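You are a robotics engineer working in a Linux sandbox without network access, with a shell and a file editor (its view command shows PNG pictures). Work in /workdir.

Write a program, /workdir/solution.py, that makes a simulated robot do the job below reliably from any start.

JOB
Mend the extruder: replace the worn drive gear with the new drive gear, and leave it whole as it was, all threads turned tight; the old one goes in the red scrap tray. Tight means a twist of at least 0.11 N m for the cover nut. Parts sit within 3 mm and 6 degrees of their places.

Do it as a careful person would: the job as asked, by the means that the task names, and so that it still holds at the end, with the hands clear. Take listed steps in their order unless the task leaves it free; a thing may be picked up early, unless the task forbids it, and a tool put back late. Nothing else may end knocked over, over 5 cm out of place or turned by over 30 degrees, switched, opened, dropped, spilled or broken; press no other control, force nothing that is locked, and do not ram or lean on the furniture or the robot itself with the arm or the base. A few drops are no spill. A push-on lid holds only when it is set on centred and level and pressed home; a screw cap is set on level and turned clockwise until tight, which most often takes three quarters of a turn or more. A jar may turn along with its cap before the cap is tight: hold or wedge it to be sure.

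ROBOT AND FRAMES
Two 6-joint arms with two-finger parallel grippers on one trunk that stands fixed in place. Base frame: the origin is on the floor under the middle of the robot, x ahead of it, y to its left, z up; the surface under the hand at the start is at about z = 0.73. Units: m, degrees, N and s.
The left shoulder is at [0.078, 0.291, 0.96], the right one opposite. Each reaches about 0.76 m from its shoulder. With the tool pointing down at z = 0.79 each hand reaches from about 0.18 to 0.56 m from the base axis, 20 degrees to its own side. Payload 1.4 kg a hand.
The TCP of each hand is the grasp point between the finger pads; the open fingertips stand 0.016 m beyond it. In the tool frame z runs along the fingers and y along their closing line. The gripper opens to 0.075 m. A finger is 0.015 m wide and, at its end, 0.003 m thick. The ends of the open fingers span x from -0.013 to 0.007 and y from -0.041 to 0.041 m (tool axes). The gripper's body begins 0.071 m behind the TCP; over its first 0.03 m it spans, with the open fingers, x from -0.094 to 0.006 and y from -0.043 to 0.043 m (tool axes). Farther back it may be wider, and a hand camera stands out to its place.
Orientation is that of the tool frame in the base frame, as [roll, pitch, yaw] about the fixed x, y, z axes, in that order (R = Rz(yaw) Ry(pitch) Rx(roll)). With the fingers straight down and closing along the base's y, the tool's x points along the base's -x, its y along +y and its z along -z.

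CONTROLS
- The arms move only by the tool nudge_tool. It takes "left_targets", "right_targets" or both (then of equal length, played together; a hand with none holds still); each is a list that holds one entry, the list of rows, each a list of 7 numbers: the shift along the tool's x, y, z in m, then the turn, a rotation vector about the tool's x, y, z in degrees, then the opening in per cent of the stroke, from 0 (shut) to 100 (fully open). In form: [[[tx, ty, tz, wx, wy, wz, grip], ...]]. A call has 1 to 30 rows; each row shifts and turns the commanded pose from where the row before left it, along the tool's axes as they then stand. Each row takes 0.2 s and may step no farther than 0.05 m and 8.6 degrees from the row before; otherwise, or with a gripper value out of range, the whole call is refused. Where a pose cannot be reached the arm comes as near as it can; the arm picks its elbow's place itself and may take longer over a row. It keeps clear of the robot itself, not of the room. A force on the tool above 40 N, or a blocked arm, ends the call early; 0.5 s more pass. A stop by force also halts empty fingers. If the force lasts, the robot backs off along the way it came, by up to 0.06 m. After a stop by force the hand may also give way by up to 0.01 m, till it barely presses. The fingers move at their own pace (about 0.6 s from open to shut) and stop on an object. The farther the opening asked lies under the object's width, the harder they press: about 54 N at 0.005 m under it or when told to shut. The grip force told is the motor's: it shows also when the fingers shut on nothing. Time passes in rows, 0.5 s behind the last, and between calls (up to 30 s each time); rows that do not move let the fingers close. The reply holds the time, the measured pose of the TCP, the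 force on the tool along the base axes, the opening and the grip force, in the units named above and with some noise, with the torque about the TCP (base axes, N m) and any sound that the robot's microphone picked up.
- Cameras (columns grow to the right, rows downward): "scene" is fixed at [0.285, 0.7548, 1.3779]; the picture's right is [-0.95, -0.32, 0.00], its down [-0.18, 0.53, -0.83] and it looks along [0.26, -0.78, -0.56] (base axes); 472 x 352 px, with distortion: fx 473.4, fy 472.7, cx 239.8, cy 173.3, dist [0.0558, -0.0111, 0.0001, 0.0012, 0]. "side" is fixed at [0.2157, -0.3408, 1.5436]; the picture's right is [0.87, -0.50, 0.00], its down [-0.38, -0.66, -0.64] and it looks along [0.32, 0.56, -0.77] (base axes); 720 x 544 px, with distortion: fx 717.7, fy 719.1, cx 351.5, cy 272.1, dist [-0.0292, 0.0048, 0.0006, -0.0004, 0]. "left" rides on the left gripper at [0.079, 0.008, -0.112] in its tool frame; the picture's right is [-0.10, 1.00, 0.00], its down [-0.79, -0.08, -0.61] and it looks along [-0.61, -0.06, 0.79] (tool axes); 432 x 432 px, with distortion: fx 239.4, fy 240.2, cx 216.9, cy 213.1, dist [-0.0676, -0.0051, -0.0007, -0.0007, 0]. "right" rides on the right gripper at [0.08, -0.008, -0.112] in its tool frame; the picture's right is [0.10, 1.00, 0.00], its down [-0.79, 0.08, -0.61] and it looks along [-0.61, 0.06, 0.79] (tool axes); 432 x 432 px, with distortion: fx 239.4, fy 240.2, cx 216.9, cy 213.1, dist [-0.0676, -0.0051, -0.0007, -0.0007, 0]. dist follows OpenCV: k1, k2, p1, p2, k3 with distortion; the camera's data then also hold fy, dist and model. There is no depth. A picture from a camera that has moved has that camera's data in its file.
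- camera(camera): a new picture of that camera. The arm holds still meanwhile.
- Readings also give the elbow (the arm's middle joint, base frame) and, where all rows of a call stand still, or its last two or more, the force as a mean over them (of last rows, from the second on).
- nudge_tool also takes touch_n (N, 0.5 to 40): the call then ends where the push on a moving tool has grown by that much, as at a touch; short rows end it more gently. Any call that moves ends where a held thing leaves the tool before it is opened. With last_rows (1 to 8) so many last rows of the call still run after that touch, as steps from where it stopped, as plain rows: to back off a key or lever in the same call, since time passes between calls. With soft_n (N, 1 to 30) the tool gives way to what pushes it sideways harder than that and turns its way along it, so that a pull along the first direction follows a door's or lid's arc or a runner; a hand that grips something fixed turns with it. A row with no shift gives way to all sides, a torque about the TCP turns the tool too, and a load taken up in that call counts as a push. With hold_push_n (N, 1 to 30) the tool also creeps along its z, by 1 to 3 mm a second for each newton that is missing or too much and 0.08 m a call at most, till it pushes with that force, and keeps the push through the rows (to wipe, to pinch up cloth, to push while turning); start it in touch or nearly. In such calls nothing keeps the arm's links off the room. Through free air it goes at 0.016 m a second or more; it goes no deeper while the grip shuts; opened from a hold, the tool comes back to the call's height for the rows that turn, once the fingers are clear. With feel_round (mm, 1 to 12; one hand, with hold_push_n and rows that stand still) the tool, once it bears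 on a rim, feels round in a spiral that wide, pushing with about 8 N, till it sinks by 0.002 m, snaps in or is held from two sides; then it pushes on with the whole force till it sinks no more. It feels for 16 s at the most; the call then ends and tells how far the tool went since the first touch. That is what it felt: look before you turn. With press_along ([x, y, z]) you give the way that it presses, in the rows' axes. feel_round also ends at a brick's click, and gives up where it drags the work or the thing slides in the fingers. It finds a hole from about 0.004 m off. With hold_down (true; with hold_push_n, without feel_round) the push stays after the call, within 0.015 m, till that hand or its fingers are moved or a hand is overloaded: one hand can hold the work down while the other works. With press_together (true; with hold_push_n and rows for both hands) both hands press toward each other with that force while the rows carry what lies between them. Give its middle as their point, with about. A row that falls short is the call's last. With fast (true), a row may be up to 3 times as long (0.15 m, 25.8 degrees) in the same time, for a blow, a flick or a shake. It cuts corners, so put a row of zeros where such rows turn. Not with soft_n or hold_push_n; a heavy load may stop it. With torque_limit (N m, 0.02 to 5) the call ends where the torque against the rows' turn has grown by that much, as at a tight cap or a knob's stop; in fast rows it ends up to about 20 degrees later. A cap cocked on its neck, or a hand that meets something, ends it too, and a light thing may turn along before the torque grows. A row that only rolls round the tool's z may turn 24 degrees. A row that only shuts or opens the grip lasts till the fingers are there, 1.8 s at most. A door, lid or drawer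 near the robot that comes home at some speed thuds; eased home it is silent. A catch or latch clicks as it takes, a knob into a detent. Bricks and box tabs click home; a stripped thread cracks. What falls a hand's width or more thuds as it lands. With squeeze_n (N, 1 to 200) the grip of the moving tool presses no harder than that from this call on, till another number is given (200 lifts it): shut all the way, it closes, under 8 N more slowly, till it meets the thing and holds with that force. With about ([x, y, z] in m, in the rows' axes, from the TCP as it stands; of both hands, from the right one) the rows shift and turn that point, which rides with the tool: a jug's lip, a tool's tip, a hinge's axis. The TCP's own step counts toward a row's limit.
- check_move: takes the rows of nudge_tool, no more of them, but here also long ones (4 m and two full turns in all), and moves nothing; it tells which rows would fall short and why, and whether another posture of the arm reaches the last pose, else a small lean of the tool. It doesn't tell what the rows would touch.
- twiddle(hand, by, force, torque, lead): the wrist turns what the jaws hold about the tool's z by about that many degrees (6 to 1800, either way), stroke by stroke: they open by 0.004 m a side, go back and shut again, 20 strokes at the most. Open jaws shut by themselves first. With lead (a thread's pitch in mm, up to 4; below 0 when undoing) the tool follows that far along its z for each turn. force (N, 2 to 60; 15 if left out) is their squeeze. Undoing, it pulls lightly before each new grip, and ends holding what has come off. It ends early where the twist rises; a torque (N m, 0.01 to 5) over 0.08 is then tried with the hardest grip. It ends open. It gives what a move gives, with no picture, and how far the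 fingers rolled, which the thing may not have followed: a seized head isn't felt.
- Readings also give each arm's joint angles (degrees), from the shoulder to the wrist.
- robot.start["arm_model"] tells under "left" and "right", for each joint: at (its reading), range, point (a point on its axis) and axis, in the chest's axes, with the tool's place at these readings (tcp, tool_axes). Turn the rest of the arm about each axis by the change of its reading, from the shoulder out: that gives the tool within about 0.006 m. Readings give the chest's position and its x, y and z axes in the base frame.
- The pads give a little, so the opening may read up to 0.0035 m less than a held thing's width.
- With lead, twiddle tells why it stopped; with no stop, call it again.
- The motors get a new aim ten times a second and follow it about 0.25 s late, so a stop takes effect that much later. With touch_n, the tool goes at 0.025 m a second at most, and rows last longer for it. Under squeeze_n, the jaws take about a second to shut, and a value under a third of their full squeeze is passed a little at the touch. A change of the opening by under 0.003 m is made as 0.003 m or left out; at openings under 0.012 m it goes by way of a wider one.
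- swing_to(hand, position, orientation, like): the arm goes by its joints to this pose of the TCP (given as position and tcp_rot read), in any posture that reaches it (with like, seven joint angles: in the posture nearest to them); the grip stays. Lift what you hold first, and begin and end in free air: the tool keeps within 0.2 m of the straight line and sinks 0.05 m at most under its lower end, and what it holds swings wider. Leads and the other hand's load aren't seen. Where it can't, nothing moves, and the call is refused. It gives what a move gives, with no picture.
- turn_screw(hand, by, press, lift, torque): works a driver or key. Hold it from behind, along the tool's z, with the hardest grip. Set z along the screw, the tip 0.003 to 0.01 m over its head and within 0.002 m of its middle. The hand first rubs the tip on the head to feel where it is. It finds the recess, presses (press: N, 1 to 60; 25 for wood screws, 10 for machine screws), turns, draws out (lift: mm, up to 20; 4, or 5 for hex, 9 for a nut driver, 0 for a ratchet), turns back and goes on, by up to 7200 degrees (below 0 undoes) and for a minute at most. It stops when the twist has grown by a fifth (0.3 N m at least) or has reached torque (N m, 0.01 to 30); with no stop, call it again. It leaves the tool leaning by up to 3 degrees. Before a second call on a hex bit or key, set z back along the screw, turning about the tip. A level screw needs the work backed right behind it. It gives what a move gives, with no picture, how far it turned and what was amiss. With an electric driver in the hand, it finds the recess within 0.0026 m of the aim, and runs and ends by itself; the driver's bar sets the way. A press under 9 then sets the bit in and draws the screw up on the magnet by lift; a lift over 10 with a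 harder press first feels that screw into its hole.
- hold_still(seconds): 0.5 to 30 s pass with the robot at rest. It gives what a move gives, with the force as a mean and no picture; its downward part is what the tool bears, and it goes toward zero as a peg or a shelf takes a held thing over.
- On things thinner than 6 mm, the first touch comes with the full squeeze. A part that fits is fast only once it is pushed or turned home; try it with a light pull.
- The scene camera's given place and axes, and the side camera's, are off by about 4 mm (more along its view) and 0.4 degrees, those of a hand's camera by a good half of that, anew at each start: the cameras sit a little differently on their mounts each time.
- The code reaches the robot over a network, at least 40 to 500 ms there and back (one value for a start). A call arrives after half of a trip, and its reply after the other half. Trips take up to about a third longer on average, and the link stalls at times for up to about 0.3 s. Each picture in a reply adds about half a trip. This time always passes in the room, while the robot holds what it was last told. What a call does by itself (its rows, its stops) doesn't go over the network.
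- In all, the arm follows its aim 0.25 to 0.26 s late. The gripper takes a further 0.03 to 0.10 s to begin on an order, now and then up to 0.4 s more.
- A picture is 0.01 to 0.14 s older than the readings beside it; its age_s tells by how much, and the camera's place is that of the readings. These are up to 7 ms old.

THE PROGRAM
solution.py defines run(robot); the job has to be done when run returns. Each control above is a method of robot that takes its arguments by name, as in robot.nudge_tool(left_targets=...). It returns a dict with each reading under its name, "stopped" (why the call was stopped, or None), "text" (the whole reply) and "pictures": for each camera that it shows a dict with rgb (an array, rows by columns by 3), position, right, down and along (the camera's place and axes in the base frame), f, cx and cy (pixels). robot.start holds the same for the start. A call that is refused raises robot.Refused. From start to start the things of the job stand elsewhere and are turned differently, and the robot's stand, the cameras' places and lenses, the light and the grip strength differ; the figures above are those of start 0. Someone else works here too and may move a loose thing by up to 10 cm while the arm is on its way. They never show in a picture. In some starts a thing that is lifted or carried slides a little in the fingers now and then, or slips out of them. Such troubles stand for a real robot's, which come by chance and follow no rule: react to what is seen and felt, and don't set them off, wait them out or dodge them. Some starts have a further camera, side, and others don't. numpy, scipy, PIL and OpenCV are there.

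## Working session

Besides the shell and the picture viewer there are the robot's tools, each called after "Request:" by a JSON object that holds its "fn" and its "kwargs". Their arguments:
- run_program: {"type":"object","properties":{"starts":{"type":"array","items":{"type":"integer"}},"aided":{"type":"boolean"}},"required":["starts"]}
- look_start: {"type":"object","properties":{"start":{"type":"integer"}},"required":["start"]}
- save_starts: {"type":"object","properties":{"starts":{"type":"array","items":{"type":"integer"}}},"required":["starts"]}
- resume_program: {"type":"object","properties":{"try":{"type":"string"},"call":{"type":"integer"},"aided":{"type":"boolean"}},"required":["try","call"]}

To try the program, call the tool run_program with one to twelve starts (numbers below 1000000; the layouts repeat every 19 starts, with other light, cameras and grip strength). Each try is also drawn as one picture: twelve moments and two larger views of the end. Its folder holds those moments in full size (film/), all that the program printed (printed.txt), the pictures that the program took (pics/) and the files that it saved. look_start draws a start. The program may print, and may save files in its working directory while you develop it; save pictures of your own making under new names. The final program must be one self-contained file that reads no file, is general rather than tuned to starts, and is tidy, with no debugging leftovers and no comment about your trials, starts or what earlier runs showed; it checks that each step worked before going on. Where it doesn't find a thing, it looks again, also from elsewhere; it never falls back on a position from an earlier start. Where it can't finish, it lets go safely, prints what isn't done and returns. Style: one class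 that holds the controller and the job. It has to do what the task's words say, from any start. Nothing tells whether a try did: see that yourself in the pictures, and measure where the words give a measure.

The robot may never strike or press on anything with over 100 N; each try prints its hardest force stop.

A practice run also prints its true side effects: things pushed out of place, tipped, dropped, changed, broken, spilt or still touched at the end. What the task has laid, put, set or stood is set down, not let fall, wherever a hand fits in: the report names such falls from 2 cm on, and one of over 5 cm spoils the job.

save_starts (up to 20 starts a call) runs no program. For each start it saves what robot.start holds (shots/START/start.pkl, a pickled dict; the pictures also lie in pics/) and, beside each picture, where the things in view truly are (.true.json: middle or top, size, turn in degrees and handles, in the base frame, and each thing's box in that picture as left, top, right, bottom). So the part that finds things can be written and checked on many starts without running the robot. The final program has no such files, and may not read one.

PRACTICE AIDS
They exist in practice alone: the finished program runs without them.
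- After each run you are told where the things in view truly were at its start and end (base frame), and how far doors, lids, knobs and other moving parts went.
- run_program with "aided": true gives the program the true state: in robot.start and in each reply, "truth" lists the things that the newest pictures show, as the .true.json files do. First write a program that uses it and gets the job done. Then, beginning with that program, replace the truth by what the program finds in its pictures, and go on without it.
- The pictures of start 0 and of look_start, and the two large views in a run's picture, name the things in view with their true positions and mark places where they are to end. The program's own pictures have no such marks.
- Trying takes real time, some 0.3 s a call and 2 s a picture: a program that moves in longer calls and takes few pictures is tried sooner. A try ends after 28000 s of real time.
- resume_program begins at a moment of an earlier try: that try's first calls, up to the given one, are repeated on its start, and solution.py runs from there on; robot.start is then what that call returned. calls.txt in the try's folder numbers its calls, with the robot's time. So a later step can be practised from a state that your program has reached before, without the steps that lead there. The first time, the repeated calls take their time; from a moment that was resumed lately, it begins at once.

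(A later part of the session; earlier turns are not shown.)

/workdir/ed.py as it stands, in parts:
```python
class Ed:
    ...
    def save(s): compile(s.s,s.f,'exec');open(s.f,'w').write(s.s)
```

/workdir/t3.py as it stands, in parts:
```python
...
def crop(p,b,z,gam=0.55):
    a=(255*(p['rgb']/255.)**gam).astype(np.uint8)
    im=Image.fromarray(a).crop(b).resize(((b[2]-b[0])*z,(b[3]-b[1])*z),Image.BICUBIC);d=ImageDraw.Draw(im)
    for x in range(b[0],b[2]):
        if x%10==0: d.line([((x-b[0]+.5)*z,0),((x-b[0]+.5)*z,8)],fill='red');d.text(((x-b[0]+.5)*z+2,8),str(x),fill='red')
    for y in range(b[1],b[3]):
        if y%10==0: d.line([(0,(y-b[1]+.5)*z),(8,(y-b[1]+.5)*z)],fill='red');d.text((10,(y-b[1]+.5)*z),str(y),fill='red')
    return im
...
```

Request:
{"fn": "run_program", "kwargs": {"starts": [103,104,105,106,107,108,109,110,111,112,113,114]}}

```text
start 103: the program ran to its end; ended at 832 s after 318 calls; force stops 0; side effects: none; picture: runs/055_start103/film.png
truly, at the start (base frame, m): new drive gear middle [0.46, 0.022, 0.747], turned -28.0 degrees; extruder cover middle [0.525, 0.08, 0.804], turned -90.0 degrees; cover nut middle [0.525, 0.115, 0.815], turned -90.0 degrees; cover nut middle [0.525, 0.045, 0.815], turned -90.0 degrees; feed wheel middle [0.525, 0.08, 0.819], turned -90.0 degrees; red scrap tray top [0.573, -0.078, 0.743], turned -132.0 degrees; extruder body middle [0.525, 0.08, 0.78], turned -90.0 degrees; printer repair board middle [0.535, 0.08, 0.741], turned -90.0 degrees; scrap tray middle [0.573, -0.078, 0.75], turned -132.0 degrees
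truly, at the end (base frame, m): new drive gear middle [0.525, 0.08, 0.791], turned -83.0 degrees; extruder cover middle [0.526, 0.079, 0.804], turned -91.0 degrees; cover nut middle [0.525, 0.115, 0.815], turned -130.0 degrees; cover nut middle [0.524, 0.045, 0.815], turned -130.0 degrees; feed wheel middle [0.525, 0.08, 0.819], turned -92.0 degrees; worn drive gear middle [0.566, -0.09, 0.751], turned -43.0 degrees; red scrap tray top [0.573, -0.078, 0.743], turned -132.0 degrees; extruder body middle [0.525, 0.08, 0.78], turned -91.0 degrees; printer repair board middle [0.535, 0.08, 0.741], turned -90.0 degrees; scrap tray middle [0.573, -0.078, 0.75], turned -132.0 degrees; extruder leaflet middle [0.812, 0.053, 0.863], turned -91.0 degrees; yellow bench cloth middle [0.606, -0.383, 0.749], its own corners [[0.542, -0.316, 0.739], [0.591, -0.387, 0.73], [0.579, -0.429, 0.742], [0.66, -0.312, 0.731]], 25% lying open
The extruder is mended.

start 104: the program ran to its end; ended at 909 s after 340 calls; force stops 0; side effects: none; picture: runs/055_start104/film.png
truly, at the start (base frame, m): new drive gear middle [0.442, 0.116, 0.747], turned -62.0 degrees; extruder cover middle [0.525, 0.08, 0.804], turned -90.0 degrees; cover nut middle [0.525, 0.115, 0.815], turned -90.0 degrees; cover nut middle [0.525, 0.045, 0.815], turned -90.0 degrees; feed wheel middle [0.525, 0.08, 0.819], turned -90.0 degrees; red scrap tray top [0.566, -0.066, 0.743], turned -105.0 degrees; extruder body middle [0.525, 0.08, 0.78], turned -90.0 degrees; printer repair board middle [0.535, 0.08, 0.741], turned -90.0 degrees; scrap tray middle [0.566, -0.066, 0.75], turned -105.0 degrees
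truly, at the end (base frame, m): new drive gear middle [0.525, 0.08, 0.791], turned -132.0 degrees; extruder cover middle [0.525, 0.08, 0.804], turned -90.0 degrees; cover nut middle [0.525, 0.115, 0.815], turned -122.0 degrees; cover nut middle [0.524, 0.045, 0.815], turned -113.0 degrees; feed wheel middle [0.525, 0.08, 0.819], turned -92.0 degrees; worn drive gear middle [0.578, -0.045, 0.751], turned -19.0 degrees; red scrap tray top [0.566, -0.066, 0.743], turned -105.0 degrees; extruder body middle [0.525, 0.08, 0.78], turned -91.0 degrees; printer repair board middle [0.535, 0.08, 0.741], turned -90.0 degrees; scrap tray middle [0.566, -0.066, 0.75], turned -105.0 degrees; extruder leaflet middle [0.784, 0.155, 0.863], turned -89.0 degrees; yellow bench cloth middle [0.606, -0.383, 0.749], its own corners [[0.542, -0.316, 0.739], [0.591, -0.387, 0.73], [0.579, -0.429, 0.742], [0.66, -0.312, 0.731]], 25% lying open
The extruder is mended.

start 105: the program ran to its end; ended at 752 s after 285 calls; force stops 0; side effects: none; picture: runs/055_start105/film.png
truly, at the start (base frame, m): new drive gear middle [0.442, 0.021, 0.747], turned 6.0 degrees; extruder cover middle [0.525, 0.13, 0.804], turned -90.0 degrees; cover nut middle [0.525, 0.165, 0.815], turned -90.0 degrees; cover nut middle [0.525, 0.095, 0.815], turned -90.0 degrees; feed wheel middle [0.525, 0.13, 0.819], turned -90.0 degrees; red scrap tray top [0.567, -0.039, 0.743], turned -170.0 degrees; extruder body middle [0.525, 0.13, 0.78], turned -90.0 degrees; scrap tray middle [0.567, -0.039, 0.75], turned -170.0 degrees; printer repair board middle [0.535, 0.13, 0.741], turned -90.0 degrees
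truly, at the end (base frame, m): new drive gear middle [0.525, 0.13, 0.791], turned -50.0 degrees; extruder cover middle [0.525, 0.13, 0.804], turned -91.0 degrees; cover nut middle [0.526, 0.165, 0.815], turned -124.0 degrees; cover nut middle [0.524, 0.095, 0.815], turned -128.0 degrees; feed wheel middle [0.525, 0.13, 0.819], turned -92.0 degrees; worn drive gear middle [0.557, -0.039, 0.751], turned -32.0 degrees; red scrap tray top [0.567, -0.039, 0.743], turned -170.0 degrees; extruder body middle [0.525, 0.13, 0.78], turned -91.0 degrees; printer repair board middle [0.535, 0.13, 0.741], turned -90.0 degrees; scrap tray middle [0.567, -0.039, 0.75], turned -170.0 degrees; extruder leaflet middle [0.818, 0.153, 0.863], turned -77.0 degrees; yellow bench cloth middle [0.606, -0.333, 0.749], its own corners [[0.542, -0.266, 0.739], [0.591, -0.337, 0.73], [0.579, -0.379, 0.742], [0.66, -0.262, 0.731]], 25% lying open
Trying again: the cover is not where it should be.
The extruder is mended.

start 106: the program ran to its end; ended at 926 s after 340 calls; force stops 0; side effects: none; picture: runs/055_start106/film.png
truly, at the start (base frame, m): new drive gear middle [0.524, 0.016, 0.747], turned -32.0 degrees; extruder cover middle [0.525, 0.13, 0.804], turned -90.0 degrees; cover nut middle [0.525, 0.165, 0.815], turned -90.0 degrees; cover nut middle [0.525, 0.095, 0.815], turned -90.0 degrees; feed wheel middle [0.525, 0.13, 0.819], turned -90.0 degrees; red scrap tray top [0.575, -0.07, 0.743], turned -90.0 degrees; extruder body middle [0.525, 0.13, 0.78], turned -90.0 degrees; printer repair board middle [0.535, 0.13, 0.741], turned -90.0 degrees; scrap tray middle [0.575, -0.07, 0.75], turned -90.0 degrees
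truly, at the end (base frame, m): new drive gear middle [0.525, 0.131, 0.791], turned -91.0 degrees; extruder cover middle [0.526, 0.131, 0.804], turned -92.0 degrees; cover nut middle [0.526, 0.165, 0.815], turned -122.0 degrees; cover nut middle [0.524, 0.095, 0.815], turned -125.0 degrees; feed wheel middle [0.525, 0.13, 0.819], turned -92.0 degrees; worn drive gear middle [0.578, -0.06, 0.751], turned -33.0 degrees; red scrap tray top [0.575, -0.07, 0.743], turned -90.0 degrees; extruder body middle [0.525, 0.13, 0.78], turned -91.0 degrees; printer repair board middle [0.535, 0.13, 0.741], turned -90.0 degrees; scrap tray middle [0.575, -0.07, 0.75], turned -90.0 degrees; extruder leaflet middle [0.806, 0.126, 0.863], turned -91.0 degrees; yellow bench cloth middle [0.606, -0.333, 0.749], its own corners [[0.542, -0.266, 0.739], [0.591, -0.337, 0.73], [0.579, -0.379, 0.742], [0.66, -0.262, 0.731]], 25% lying open
The extruder is mended.

start 107: the program ran to its end; ended at 815 s after 314 calls; force stops 0; side effects: none; picture: runs/055_start107/film.png
truly, at the start (base frame, m): new drive gear middle [0.401, -0.012, 0.737], turned -90.0 degrees; extruder cover middle [0.525, 0.08, 0.804], turned -90.0 degrees; cover nut middle [0.525, 0.115, 0.815], turned -90.0 degrees; cover nut middle [0.525, 0.045, 0.815], turned -90.0 degrees; feed wheel middle [0.525, 0.08, 0.819], turned -90.0 degrees; red scrap tray top [0.575, -0.12, 0.743], turned -90.0 degrees; extruder body middle [0.525, 0.08, 0.78], turned -90.0 degrees; printer repair board middle [0.535, 0.08, 0.741], turned -90.0 degrees; scrap tray middle [0.575, -0.12, 0.75], turned -90.0 degrees
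truly, at the end (base frame, m): new drive gear middle [0.525, 0.08, 0.791], turned 76.0 degrees; extruder cover middle [0.525, 0.081, 0.804], turned -90.0 degrees; cover nut middle [0.526, 0.115, 0.815], turned -115.0 degrees; cover nut middle [0.524, 0.045, 0.815], turned -120.0 degrees; feed wheel middle [0.525, 0.08, 0.819], turned -92.0 degrees; worn drive gear middle [0.585, -0.105, 0.751], turned -36.0 degrees; red scrap tray top [0.575, -0.12, 0.743], turned -90.0 degrees; extruder body middle [0.525, 0.08, 0.78], turned -91.0 degrees; printer repair board middle [0.535, 0.08, 0.741], turned -90.0 degrees; scrap tray middle [0.575, -0.12, 0.75], turned -90.0 degrees; extruder leaflet middle [0.815, 0.092, 0.863], turned -101.0 degrees; yellow bench cloth middle [0.606, -0.383, 0.749], its own corners [[0.542, -0.316, 0.739], [0.591, -0.387, 0.73], [0.579, -0.429, 0.742], [0.66, -0.312, 0.731]], 25% lying open
The extruder is mended.

start 108: the program ran to its end; ended at 886 s after 338 calls; force stops 0; side effects: none; picture: runs/055_start108/film.png
truly, at the start (base frame, m): new drive gear middle [0.426, 0.114, 0.747], turned 77.0 degrees; extruder cover middle [0.525, 0.08, 0.804], turned -90.0 degrees; cover nut middle [0.525, 0.115, 0.815], turned -90.0 degrees; cover nut middle [0.525, 0.045, 0.815], turned -90.0 degrees; feed wheel middle [0.525, 0.08, 0.819], turned -90.0 degrees; red scrap tray top [0.554, -0.097, 0.743], turned -166.0 degrees; extruder body middle [0.525, 0.08, 0.78], turned -90.0 degrees; printer repair board middle [0.535, 0.08, 0.741], turned -90.0 degrees; scrap tray middle [0.554, -0.097, 0.75], turned -166.0 degrees
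truly, at the end (base frame, m): new drive gear middle [0.525, 0.08, 0.791], turned 15.0 degrees; extruder cover middle [0.525, 0.081, 0.804], turned -90.0 degrees; cover nut middle [0.526, 0.115, 0.815], turned -122.0 degrees; cover nut middle [0.524, 0.045, 0.815], turned -120.0 degrees; feed wheel middle [0.525, 0.08, 0.819], turned -93.0 degrees; worn drive gear middle [0.545, -0.101, 0.751], turned -39.0 degrees; red scrap tray top [0.554, -0.097, 0.743], turned -166.0 degrees; extruder body middle [0.525, 0.08, 0.78], turned -91.0 degrees; printer repair board middle [0.535, 0.08, 0.741], turned -90.0 degrees; scrap tray middle [0.554, -0.097, 0.75], turned -166.0 degrees; extruder leaflet middle [0.805, 0.019, 0.863], turned -89.0 degrees; yellow bench cloth middle [0.606, -0.383, 0.749], its own corners [[0.542, -0.316, 0.739], [0.591, -0.387, 0.73], [0.579, -0.429, 0.742], [0.66, -0.312, 0.731]], 25% lying open
Trying again: the feed wheel is not where it should be.
The extruder is mended.

start 109: the program ran to its end; ended at 907 s after 380 calls; force stops 3, the hardest at 45 N; side effects: ex body was pushed out of place; ex nut0 is still touched; picture: runs/055_start109/film.png
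truly, at the start (base frame, m): new drive gear middle [0.52, 0.204, 0.747], turned 34.0 degrees; extruder cover middle [0.525, 0.08, 0.804], turned -90.0 degrees; cover nut middle [0.525, 0.115, 0.815], turned -90.0 degrees; cover nut middle [0.525, 0.045, 0.815], turned -90.0 degrees; feed wheel middle [0.525, 0.08, 0.819], turned -90.0 degrees; red scrap tray top [0.551, -0.104, 0.743], turned -32.0 degrees; extruder body middle [0.525, 0.08, 0.78], turned -90.0 degrees; printer repair board middle [0.535, 0.08, 0.741], turned -90.0 degrees; scrap tray middle [0.551, -0.104, 0.75], turned -32.0 degrees
truly, at the end (base frame, m): new drive gear middle [0.478, 0.236, 0.792], turned -136.0 degrees; extruder cover middle [0.479, 0.237, 0.805], turned 7.0 degrees; cover nut middle [0.444, 0.232, 0.821], turned 94.0 degrees; cover nut middle [0.528, 0.261, 0.746], turned -91.0 degrees; feed wheel middle [0.473, -0.024, 0.745], turned -68.0 degrees; worn drive gear middle [0.553, -0.097, 0.751], turned -27.0 degrees; red scrap tray top [0.551, -0.104, 0.743], turned -32.0 degrees; extruder body middle [0.478, 0.236, 0.781], turned 7.0 degrees; printer repair board middle [0.535, 0.08, 0.741], turned -90.0 degrees; pink screen cloth middle [0.605, 0.513, 0.751], its own corners [[0.566, 0.601, 0.732], [0.589, 0.51, 0.731], [0.641, 0.447, 0.731], [0.622, 0.545, 0.78]], 20% lying open; scrap tray middle [0.551, -0.104, 0.75], turned -32.0 degrees; extruder leaflet middle [0.785, 0.059, 0.863], turned -94.0 degrees; yellow bench cloth middle [0.606, -0.383, 0.749], its own corners [[0.542, -0.316, 0.739], [0.591, -0.387, 0.73], [0.579, -0.429, 0.742], [0.66, -0.312, 0.731]], 25% lying open
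Trying again: the cover nut 1 is not where it should be.
Trying again: the cover nut 1 is not where it should be.
Trying again: the cover nut 1 is not where it should be.
Trying again: the cover nut 1 is not where it should be.
Trying again: the new gear is not where it should be.
Trying again: the new gear is not where it should be.
Trying again: the new gear is not where it should be.
Trying again: the new gear is not where it should be.
Trying again: the new gear is not where it should be.
Trying again: the new gear is not where it should be.
Trying again: the new gear is not where it should be.
Trying again: the new gear is not where it should be.
Trying again: the cover nut 1 is not where it should be.
Trying again: the cover nut 1 is not where it should be.
Trying again: the cover nut 1 is not where it should be.
Trying again: the cover nut 1 is not where it should be.
Trying again: the cover nut 1 is not where it should be.
Trying again: the extruder was out of sight.
Stopped: the cover nut 1 is out of reach. Not done: put on the cover nut 1, put on the cover nut 2, put on the feed wheel
The hand is not clear: the arm does not get through.

start 110: the program ran to its end; ended at 875 s after 322 calls; force stops 0; side effects: none; picture: runs/055_start110/film.png
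truly, at the start (base frame, m): new drive gear middle [0.438, 0.077, 0.747], turned 162.0 degrees; extruder cover middle [0.525, 0.08, 0.804], turned -90.0 degrees; cover nut middle [0.525, 0.115, 0.815], turned -90.0 degrees; cover nut middle [0.525, 0.045, 0.815], turned -90.0 degrees; feed wheel middle [0.525, 0.08, 0.819], turned -90.0 degrees; red scrap tray top [0.57, -0.067, 0.743], turned 121.0 degrees; scrap tray middle [0.57, -0.067, 0.75], turned 121.0 degrees; extruder body middle [0.525, 0.08, 0.78], turned -90.0 degrees; printer repair board middle [0.535, 0.08, 0.741], turned -90.0 degrees
truly, at the end (base frame, m): new drive gear middle [0.525, 0.08, 0.791], turned 94.0 degrees; extruder cover middle [0.525, 0.08, 0.804], turned -90.0 degrees; cover nut middle [0.526, 0.115, 0.815], turned -125.0 degrees; cover nut middle [0.524, 0.045, 0.815], turned -86.0 degrees; feed wheel middle [0.525, 0.08, 0.819], turned -93.0 degrees; worn drive gear middle [0.569, -0.058, 0.751], turned -36.0 degrees; red scrap tray top [0.57, -0.067, 0.743], turned 121.0 degrees; extruder body middle [0.525, 0.08, 0.78], turned -91.0 degrees; printer repair board middle [0.535, 0.08, 0.741], turned -90.0 degrees; scrap tray middle [0.57, -0.067, 0.75], turned 121.0 degrees; extruder leaflet middle [0.856, -0.001, 0.863], turned -94.0 degrees; yellow bench cloth middle [0.606, -0.383, 0.749], its own corners [[0.542, -0.316, 0.739], [0.591, -0.387, 0.73], [0.579, -0.429, 0.742], [0.66, -0.312, 0.731]], 25% lying open
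Trying again: the cover nut 2 is not where it should be.
The extruder is mended.

start 111: the program ran to its end; ended at 971 s after 373 calls; force stops 0; side effects: none; picture: runs/055_start111/film.png
truly, at the start (base frame, m): new drive gear middle [0.437, -0.138, 0.747], turned -118.0 degrees; extruder cover middle [0.525, 0.08, 0.804], turned -90.0 degrees; cover nut middle [0.525, 0.115, 0.815], turned -90.0 degrees; cover nut middle [0.525, 0.045, 0.815], turned -90.0 degrees; feed wheel middle [0.525, 0.08, 0.819], turned -90.0 degrees; red scrap tray top [0.575, -0.12, 0.743], turned -90.0 degrees; extruder body middle [0.525, 0.08, 0.78], turned -90.0 degrees; scrap tray middle [0.575, -0.12, 0.75], turned -90.0 degrees; printer repair board middle [0.535, 0.08, 0.741], turned -90.0 degrees; yellow bench cloth middle [0.606, -0.383, 0.749], its own corners [[0.542, -0.316, 0.739], [0.591, -0.387, 0.73], [0.579, -0.429, 0.742], [0.66, -0.312, 0.731]], 25% lying open
truly, at the end (base frame, m): new drive gear middle [0.525, 0.08, 0.791], turned -163.0 degrees; extruder cover middle [0.525, 0.08, 0.804], turned -91.0 degrees; cover nut middle [0.526, 0.115, 0.815], turned -126.0 degrees; cover nut middle [0.524, 0.045, 0.815], turned -131.0 degrees; feed wheel middle [0.525, 0.08, 0.819], turned -92.0 degrees; red scrap tray top [0.575, -0.12, 0.743], turned -90.0 degrees; extruder body middle [0.525, 0.08, 0.78], turned -91.0 degrees; printer repair board middle [0.535, 0.08, 0.741], turned -90.0 degrees; scrap tray middle [0.575, -0.12, 0.75], turned -90.0 degrees; extruder leaflet middle [0.829, 0.064, 0.863], turned -80.0 degrees; yellow bench cloth middle [0.606, -0.383, 0.749], its own corners [[0.542, -0.316, 0.739], [0.591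, -0.387, 0.73], [0.579, -0.429, 0.742], [0.66, -0.312, 0.731]], 25% lying open
Trying again: the worn gear is not where it should be.
The extruder is mended.

start 112: the program ran to its end; ended at 1092 s after 371 calls; force stops 0; side effects: none; picture: runs/055_start112/film.png
truly, at the start (base frame, m): new drive gear middle [0.426, 0.0, 0.747], turned -109.0 degrees; extruder cover middle [0.525, 0.08, 0.804], turned -90.0 degrees; cover nut middle [0.525, 0.115, 0.815], turned -90.0 degrees; cover nut middle [0.525, 0.045, 0.815], turned -90.0 degrees; feed wheel middle [0.525, 0.08, 0.819], turned -90.0 degrees; red scrap tray top [0.575, -0.12, 0.743], turned -90.0 degrees; extruder body middle [0.525, 0.08, 0.78], turned -90.0 degrees; printer repair board middle [0.535, 0.08, 0.741], turned -90.0 degrees; scrap tray middle [0.575, -0.12, 0.75], turned -90.0 degrees
truly, at the end (base frame, m): new drive gear middle [0.525, 0.08, 0.791], turned -158.0 degrees; extruder cover middle [0.525, 0.081, 0.804], turned -92.0 degrees; cover nut middle [0.525, 0.115, 0.815], turned -86.0 degrees; cover nut middle [0.524, 0.045, 0.815], turned 154.0 degrees; feed wheel middle [0.525, 0.08, 0.819], turned -112.0 degrees; worn drive gear middle [0.587, -0.109, 0.751], turned -52.0 degrees; red scrap tray top [0.575, -0.12, 0.743], turned -90.0 degrees; extruder body middle [0.525, 0.08, 0.78], turned -91.0 degrees; printer repair board middle [0.535, 0.08, 0.741], turned -90.0 degrees; scrap tray middle [0.575, -0.12, 0.75], turned -90.0 degrees; extruder leaflet middle [0.802, 0.078, 0.863], turned -85.0 degrees; yellow bench cloth middle [0.606, -0.383, 0.749], its own corners [[0.542, -0.316, 0.739], [0.591, -0.387, 0.73], [0.579, -0.429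, 0.742], [0.66, -0.312, 0.731]], 25% lying open
Trying again: the cover nut 1 is not where it should be.
Trying again: the cover nut 2 is not where it should be.
The extruder is mended.

start 113: the program ran to its end; ended at 954 s after 371 calls; force stops 0; side effects: none; picture: runs/055_start113/film.png
truly, at the start (base frame, m): new drive gear middle [0.441, -0.117, 0.747], turned 177.0 degrees; extruder cover middle [0.525, 0.08, 0.804], turned -90.0 degrees; cover nut middle [0.525, 0.115, 0.815], turned -90.0 degrees; cover nut middle [0.525, 0.045, 0.815], turned -90.0 degrees; feed wheel middle [0.525, 0.08, 0.819], turned -90.0 degrees; red scrap tray top [0.543, -0.065, 0.743], turned -121.0 degrees; extruder body middle [0.525, 0.08, 0.78], turned -90.0 degrees; scrap tray middle [0.543, -0.065, 0.75], turned -121.0 degrees; printer repair board middle [0.535, 0.08, 0.741], turned -90.0 degrees
truly, at the end (base frame, m): new drive gear middle [0.525, 0.08, 0.791], turned 133.0 degrees; extruder cover middle [0.525, 0.081, 0.804], turned -90.0 degrees; cover nut middle [0.526, 0.115, 0.815], turned -118.0 degrees; cover nut middle [0.524, 0.045, 0.815], turned -128.0 degrees; feed wheel middle [0.525, 0.08, 0.819], turned -91.0 degrees; worn drive gear middle [0.554, -0.052, 0.751], turned -28.0 degrees; red scrap tray top [0.543, -0.065, 0.743], turned -121.0 degrees; extruder body middle [0.525, 0.08, 0.78], turned -91.0 degrees; printer repair board middle [0.535, 0.08, 0.741], turned -90.0 degrees; scrap tray middle [0.543, -0.065, 0.75], turned -121.0 degrees; extruder leaflet middle [0.799, 0.065, 0.863], turned -92.0 degrees; yellow bench cloth middle [0.606, -0.383, 0.749], its own corners [[0.542, -0.316, 0.739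], [0.591, -0.387, 0.73], [0.579, -0.429, 0.742], [0.66, -0.312, 0.731]], 25% lying open
Trying again: the cover is not where it should be.
The extruder is mended.

start 114: the program ran to its end; ended at 774 s after 292 calls; force stops 0; side effects: none; picture: runs/055_start114/film.png
truly, at the start (base frame, m): new drive gear middle [0.47, -0.035, 0.747], turned -105.0 degrees; extruder cover middle [0.525, 0.13, 0.804], turned -90.0 degrees; cover nut middle [0.525, 0.165, 0.815], turned -90.0 degrees; cover nut middle [0.525, 0.095, 0.815], turned -90.0 degrees; feed wheel middle [0.525, 0.13, 0.819], turned -90.0 degrees; red scrap tray top [0.577, -0.01, 0.743], turned 153.0 degrees; extruder body middle [0.525, 0.13, 0.78], turned -90.0 degrees; printer repair board middle [0.535, 0.13, 0.741], turned -90.0 degrees; scrap tray middle [0.577, -0.01, 0.75], turned 153.0 degrees
truly, at the end (base frame, m): new drive gear middle [0.525, 0.13, 0.791], turned -156.0 degrees; extruder cover middle [0.525, 0.131, 0.804], turned -90.0 degrees; cover nut middle [0.526, 0.165, 0.815], turned -119.0 degrees; cover nut middle [0.524, 0.095, 0.815], turned -119.0 degrees; feed wheel middle [0.525, 0.13, 0.819], turned -91.0 degrees; worn drive gear middle [0.573, -0.001, 0.751], turned -23.0 degrees; red scrap tray top [0.577, -0.01, 0.743], turned 152.0 degrees; extruder body middle [0.525, 0.13, 0.78], turned -91.0 degrees; printer repair board middle [0.535, 0.13, 0.741], turned -90.0 degrees; scrap tray middle [0.577, -0.01, 0.75], turned 152.0 degrees; extruder leaflet middle [0.806, 0.156, 0.863], turned -94.0 degrees; yellow bench cloth middle [0.606, -0.333, 0.749], its own corners [[0.542, -0.266, 0.739], [0.591, -0.337, 0.73], [0.579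, -0.379, 0.742], [0.66, -0.262, 0.731]], 25% lying open
The extruder is mended.
```

View /workdir/runs/055_start109/film.png

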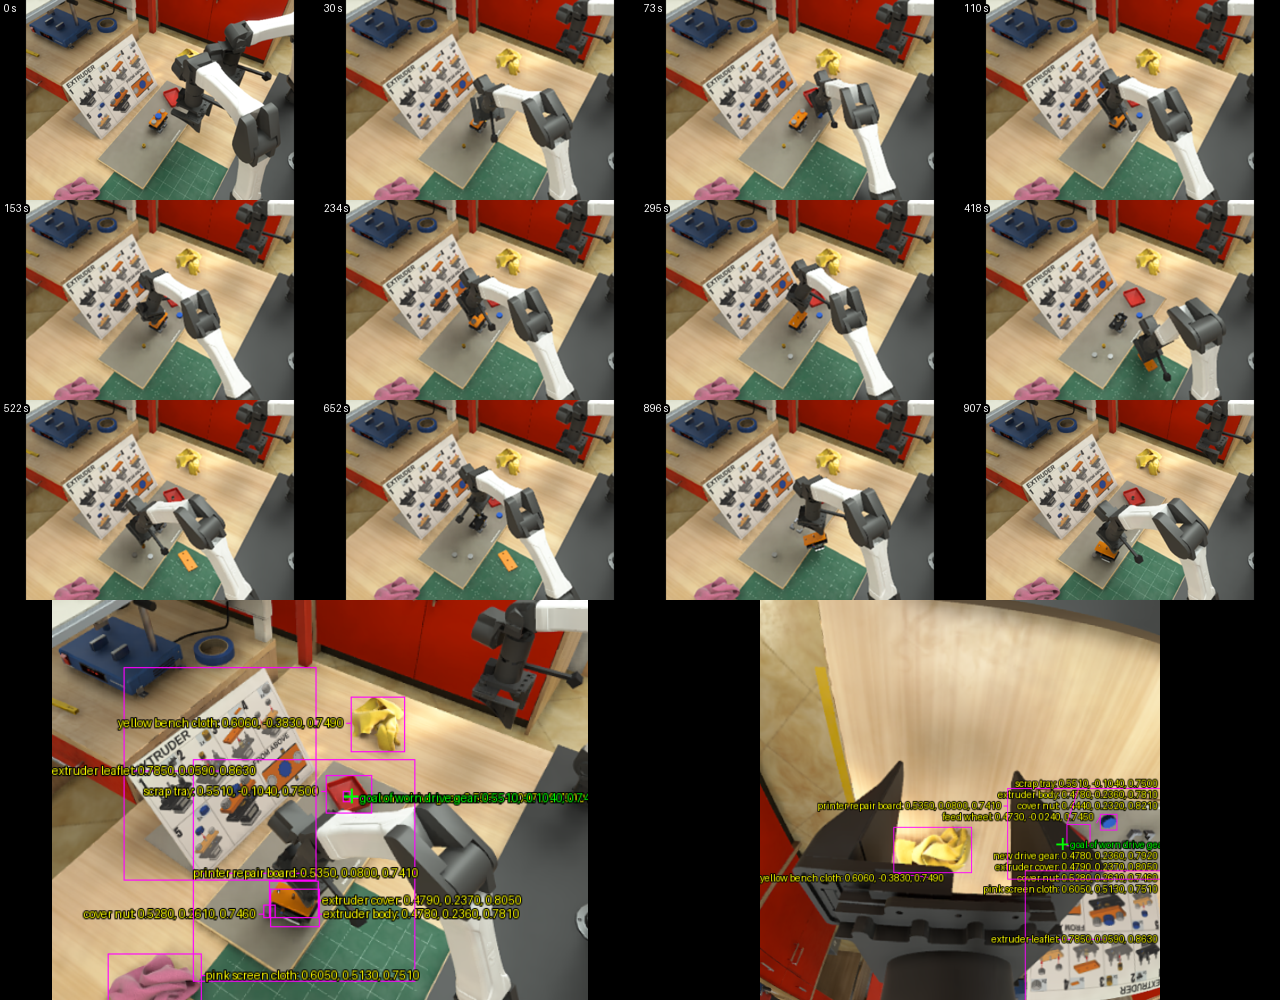

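View /workdir/runs/055_start111/film.png

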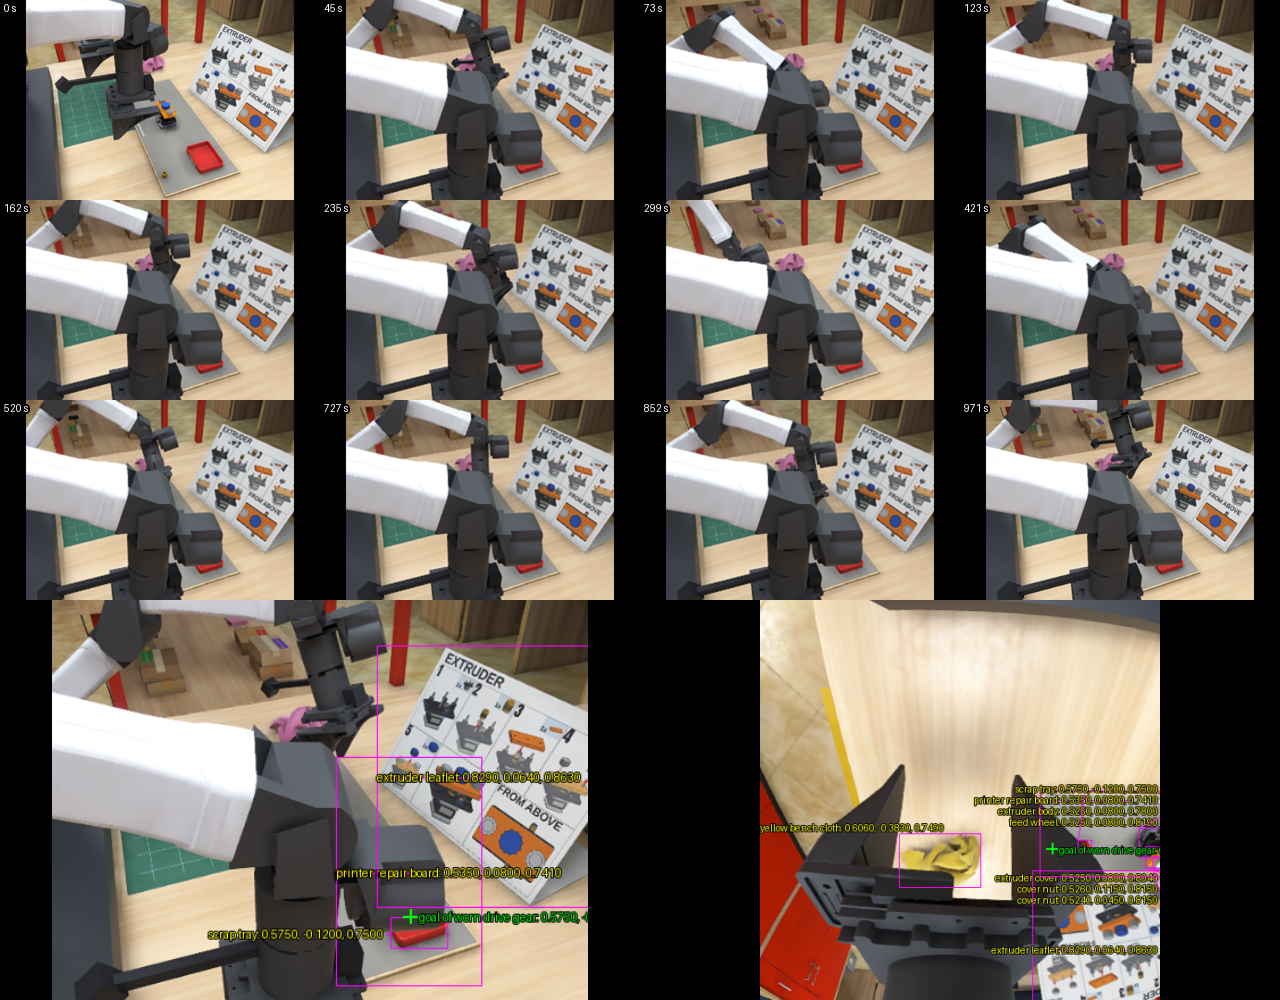

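```bash
cd /workdir; ls runs/055_start109; ls runs/055_start109/pics | grep png | tr '\n' ' '; echo; head -3 runs/055_start109/calls.txt; ls runs/055_start111/pics | grep png | tr '\n' ' '
```

```text
calls.txt
film
film.png
pics
printed.txt
solution.py
000_left.png 000_right.png 000_scene.png 000_side.png 004_left.png 006_left.png 009_left.png 012_left.png 015_left.png 017_left.png 020_left.png 023_left.png 025_left.png 028_left.png 030_left.png 031_left.png 034_left.png 038_left.png 045_left.png 047_left.png 050_left.png 055_left.png 058_left.png 060_left.png 062_left.png 069_left.png 072_left.png 074_left.png 076_left.png 090_left.png 093_left.png 095_left.png 097_left.png 104_left.png 107_left.png 109_left.png 111_left.png 114_left.png 115_left.png 118_left.png 120_left.png 126_left.png 128_left.png 131_left.png 133_left.png 160_left.png 161_left.png 163_left.png 165_left.png 172_left.png 174_left.png 177_left.png 179_left.png 181_left.png 184_left.png 190_left.png 192_left.png 194_left.png 196_left.png 199_left.png 202_left.png 204_left.png 214_left.png 216_left.png 219_left.png 221_left.png 223_left.png 227_left.png 229_left.png 231_left.png 235_left.png 238_left.png 240_left.png 244_left.png 246_left.png 248_left.png 250_left.png 254_left.png 257_left.png 259_left.png 261_left.png 265_left.png 267_left.png 269_left.png 271_left.png 275_left.png 278_left.png 280_left.png 284_left.png 286_left.png 288_left.png 292_left.png 294_left.png 297_left.png 299_left.png 301_left.png 303_left.png 305_left.png 307_left.png 309_left.png 311_left.png 313_left.png 316_left.png 320_left.png 322_left.png 326_left.png 328_left.png 331_left.png 333_left.png 335_left.png 337_left.png 339_left.png 341_left.png 344_left.png 346_left.png 349_left.png 351_left.png 353_left.png 355_left.png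 357_left.png 359_left.png 361_left.png 365_left.png 367_left.png 371_left.png 373_left.png 375_left.png 378_left.png 380_left.png 382_left.png 385_left.png 388_left.png 390_left.png 392_left.png 394_left.png 396_left.png 399_left.png 402_left.png 404_left.png 407_left.png 409_left.png 411_left.png 413_left.png 415_left.png 417_left.png 419_left.png 421_left.png 424_left.png 425_scene.png 
1 2.3 s nudge_tool
2 7.6 s nudge_tool
3 7.7 s camera
000_left.png 000_right.png 000_scene.png 000_side.png 004_left.png 006_left.png 009_left.png 012_left.png 015_left.png 017_left.png 020_left.png 023_left.png 025_left.png 028_left.png 030_left.png 031_left.png 034_left.png 038_left.png 045_left.png 047_left.png 050_left.png 073_left.png 074_left.png 077_left.png 079_left.png 087_left.png 089_left.png 091_left.png 124_left.png 125_left.png 127_left.png 131_left.png 139_left.png 141_left.png 143_left.png 147_left.png 152_left.png 155_left.png 157_left.png 161_left.png 163_left.png 166_left.png 168_left.png 170_left.png 172_left.png 175_left.png 177_left.png 180_left.png 187_left.png 190_left.png 193_left.png 195_left.png 198_left.png 200_left.png 202_left.png 204_left.png 206_left.png 209_left.png 211_left.png 213_left.png 215_left.png 217_left.png 221_left.png 223_left.png 227_left.png 229_left.png 233_left.png 237_left.png 239_left.png 243_left.png 245_left.png 247_left.png 251_left.png 253_left.png 257_left.png 259_left.png 261_left.png 263_left.png 265_left.png 267_left.png 269_left.png 271_left.png 275_left.png 277_left.png 279_left.png 281_left.png 283_left.png 285_left.png 287_left.png 290_left.png 294_left.png 296_left.png 325_left.png 327_left.png 329_left.png 331_left.png 334_left.png 336_left.png 338_left.png 340_left.png 342_left.png 346_left.png 348_left.png 350_left.png 352_left.png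 396_left.png 398_left.png 400_left.png 402_left.png 404_left.png 406_left.png 408_left.png 413_left.png 417_left.png 418_left.png 420_left.png 
```

```bash
cd /workdir; cat > a7.py <<'EOF'
import sys
from PIL import Image,ImageDraw
run=sys.argv[1];ns=sys.argv[2].split();c=6;ims=[]
for n in ns:
    im=Image.open(f'runs/{run}/pics/{int(n):03d}_left.png').convert('RGB').rotate(180).crop((108,130,324,346));ImageDraw.Draw(im).text((4,4),n,fill='yellow');ims.append(im)
m=Image.new('RGB',(216*c,216*((len(ims)+c-1)//c)))
for k,i in enumerate(ims): m.paste(i,(k%c*216,k//c*216))
m.save(sys.argv[3])
EOF
python3 a7.py 055_start109 "45 47 50 55 58 60 62 69 72 74 76 90 93 95 97 104 107 109 111 114 115 118 214 216 219 221 223 227 229 231" pics/v1.png
python3 a7.py 055_start109 "344 346 349 351 353 355 357 359 361 365 367 371 373 375 378 380 382 385 388 390 392 394 396 399 402 404 407 409 411 413" pics/v2.png
python3 a7.py 055_start111 "161 163 166 168 170 172 175 177 180 187 190 193 195 198 200 202 204 206" pics/v3.png; cat runs/055_start109/pics/050_left.json | head -c 600; sed -n 36,100p runs/055_start109/calls.txt | tr '\n' ';' | sed 's/nudge_tool/N/g; s/camera/C/g; s/ s / /g'
```

```text
{"position": [0.4147, 0.1609, 0.9087], "right": [0.4458, 0.8897, 0.0993], "down": [0.431, -0.3105, 0.8472], "along": [0.7846, -0.3349, -0.5218], "f": 239.4, "cx": 216.9, "cy": 213.1, "fy": 240.2, "dist": [-0.0676, -0.0051, -0.0007, -0.0007, 0], "model": "radial", "age_s": 0.038}36 84.9 C;37 86.7 N;38 86.8 C;39 91.6 N;40 96.6 N;41 101.1 N;42 101.2 C;43 109.8 N;44 109.9 C;45 113.4 N;46 113.5 C;47 115.2 N;48 115.3 C;49 119.9 N;50 125.2 N;51 129.8 N;52 134.3 N;53 134.4 C;54 142.8 N;55 142.9 C;56 146.4 N;57 146.5 C;58 148.1 N;59 148.2 C;60 152.8 N;61 157.8 N;62 162.9 N;63 168.2 N;64 173.5 N;65 178.6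 N;66 183.7 N;67 188.3 N;68 191.3 N;69 191.4 C;70 199.4 N;71 199.5 C;72 202.9 N;73 203.1 C;74 204.7 N;75 204.8 C;76 209.3 N;77 214.3 N;78 218.4 N;79 221.9 N;80 225.4 N;81 225.5 C;82 233.9 N;83 234.0 C;84 237.5 N;85 237.6 C;86 239.5 N;87 239.6 C;88 243.6 N;89 244.4 N;90 244.5 C;91 244.9 C;92 248.3 N;93 248.4 C;94 255.1 N;95 255.2 C;96 258.9 N;97 261.4 N;98 263.6 N;99 270.0 N;100 270.1 C;
```

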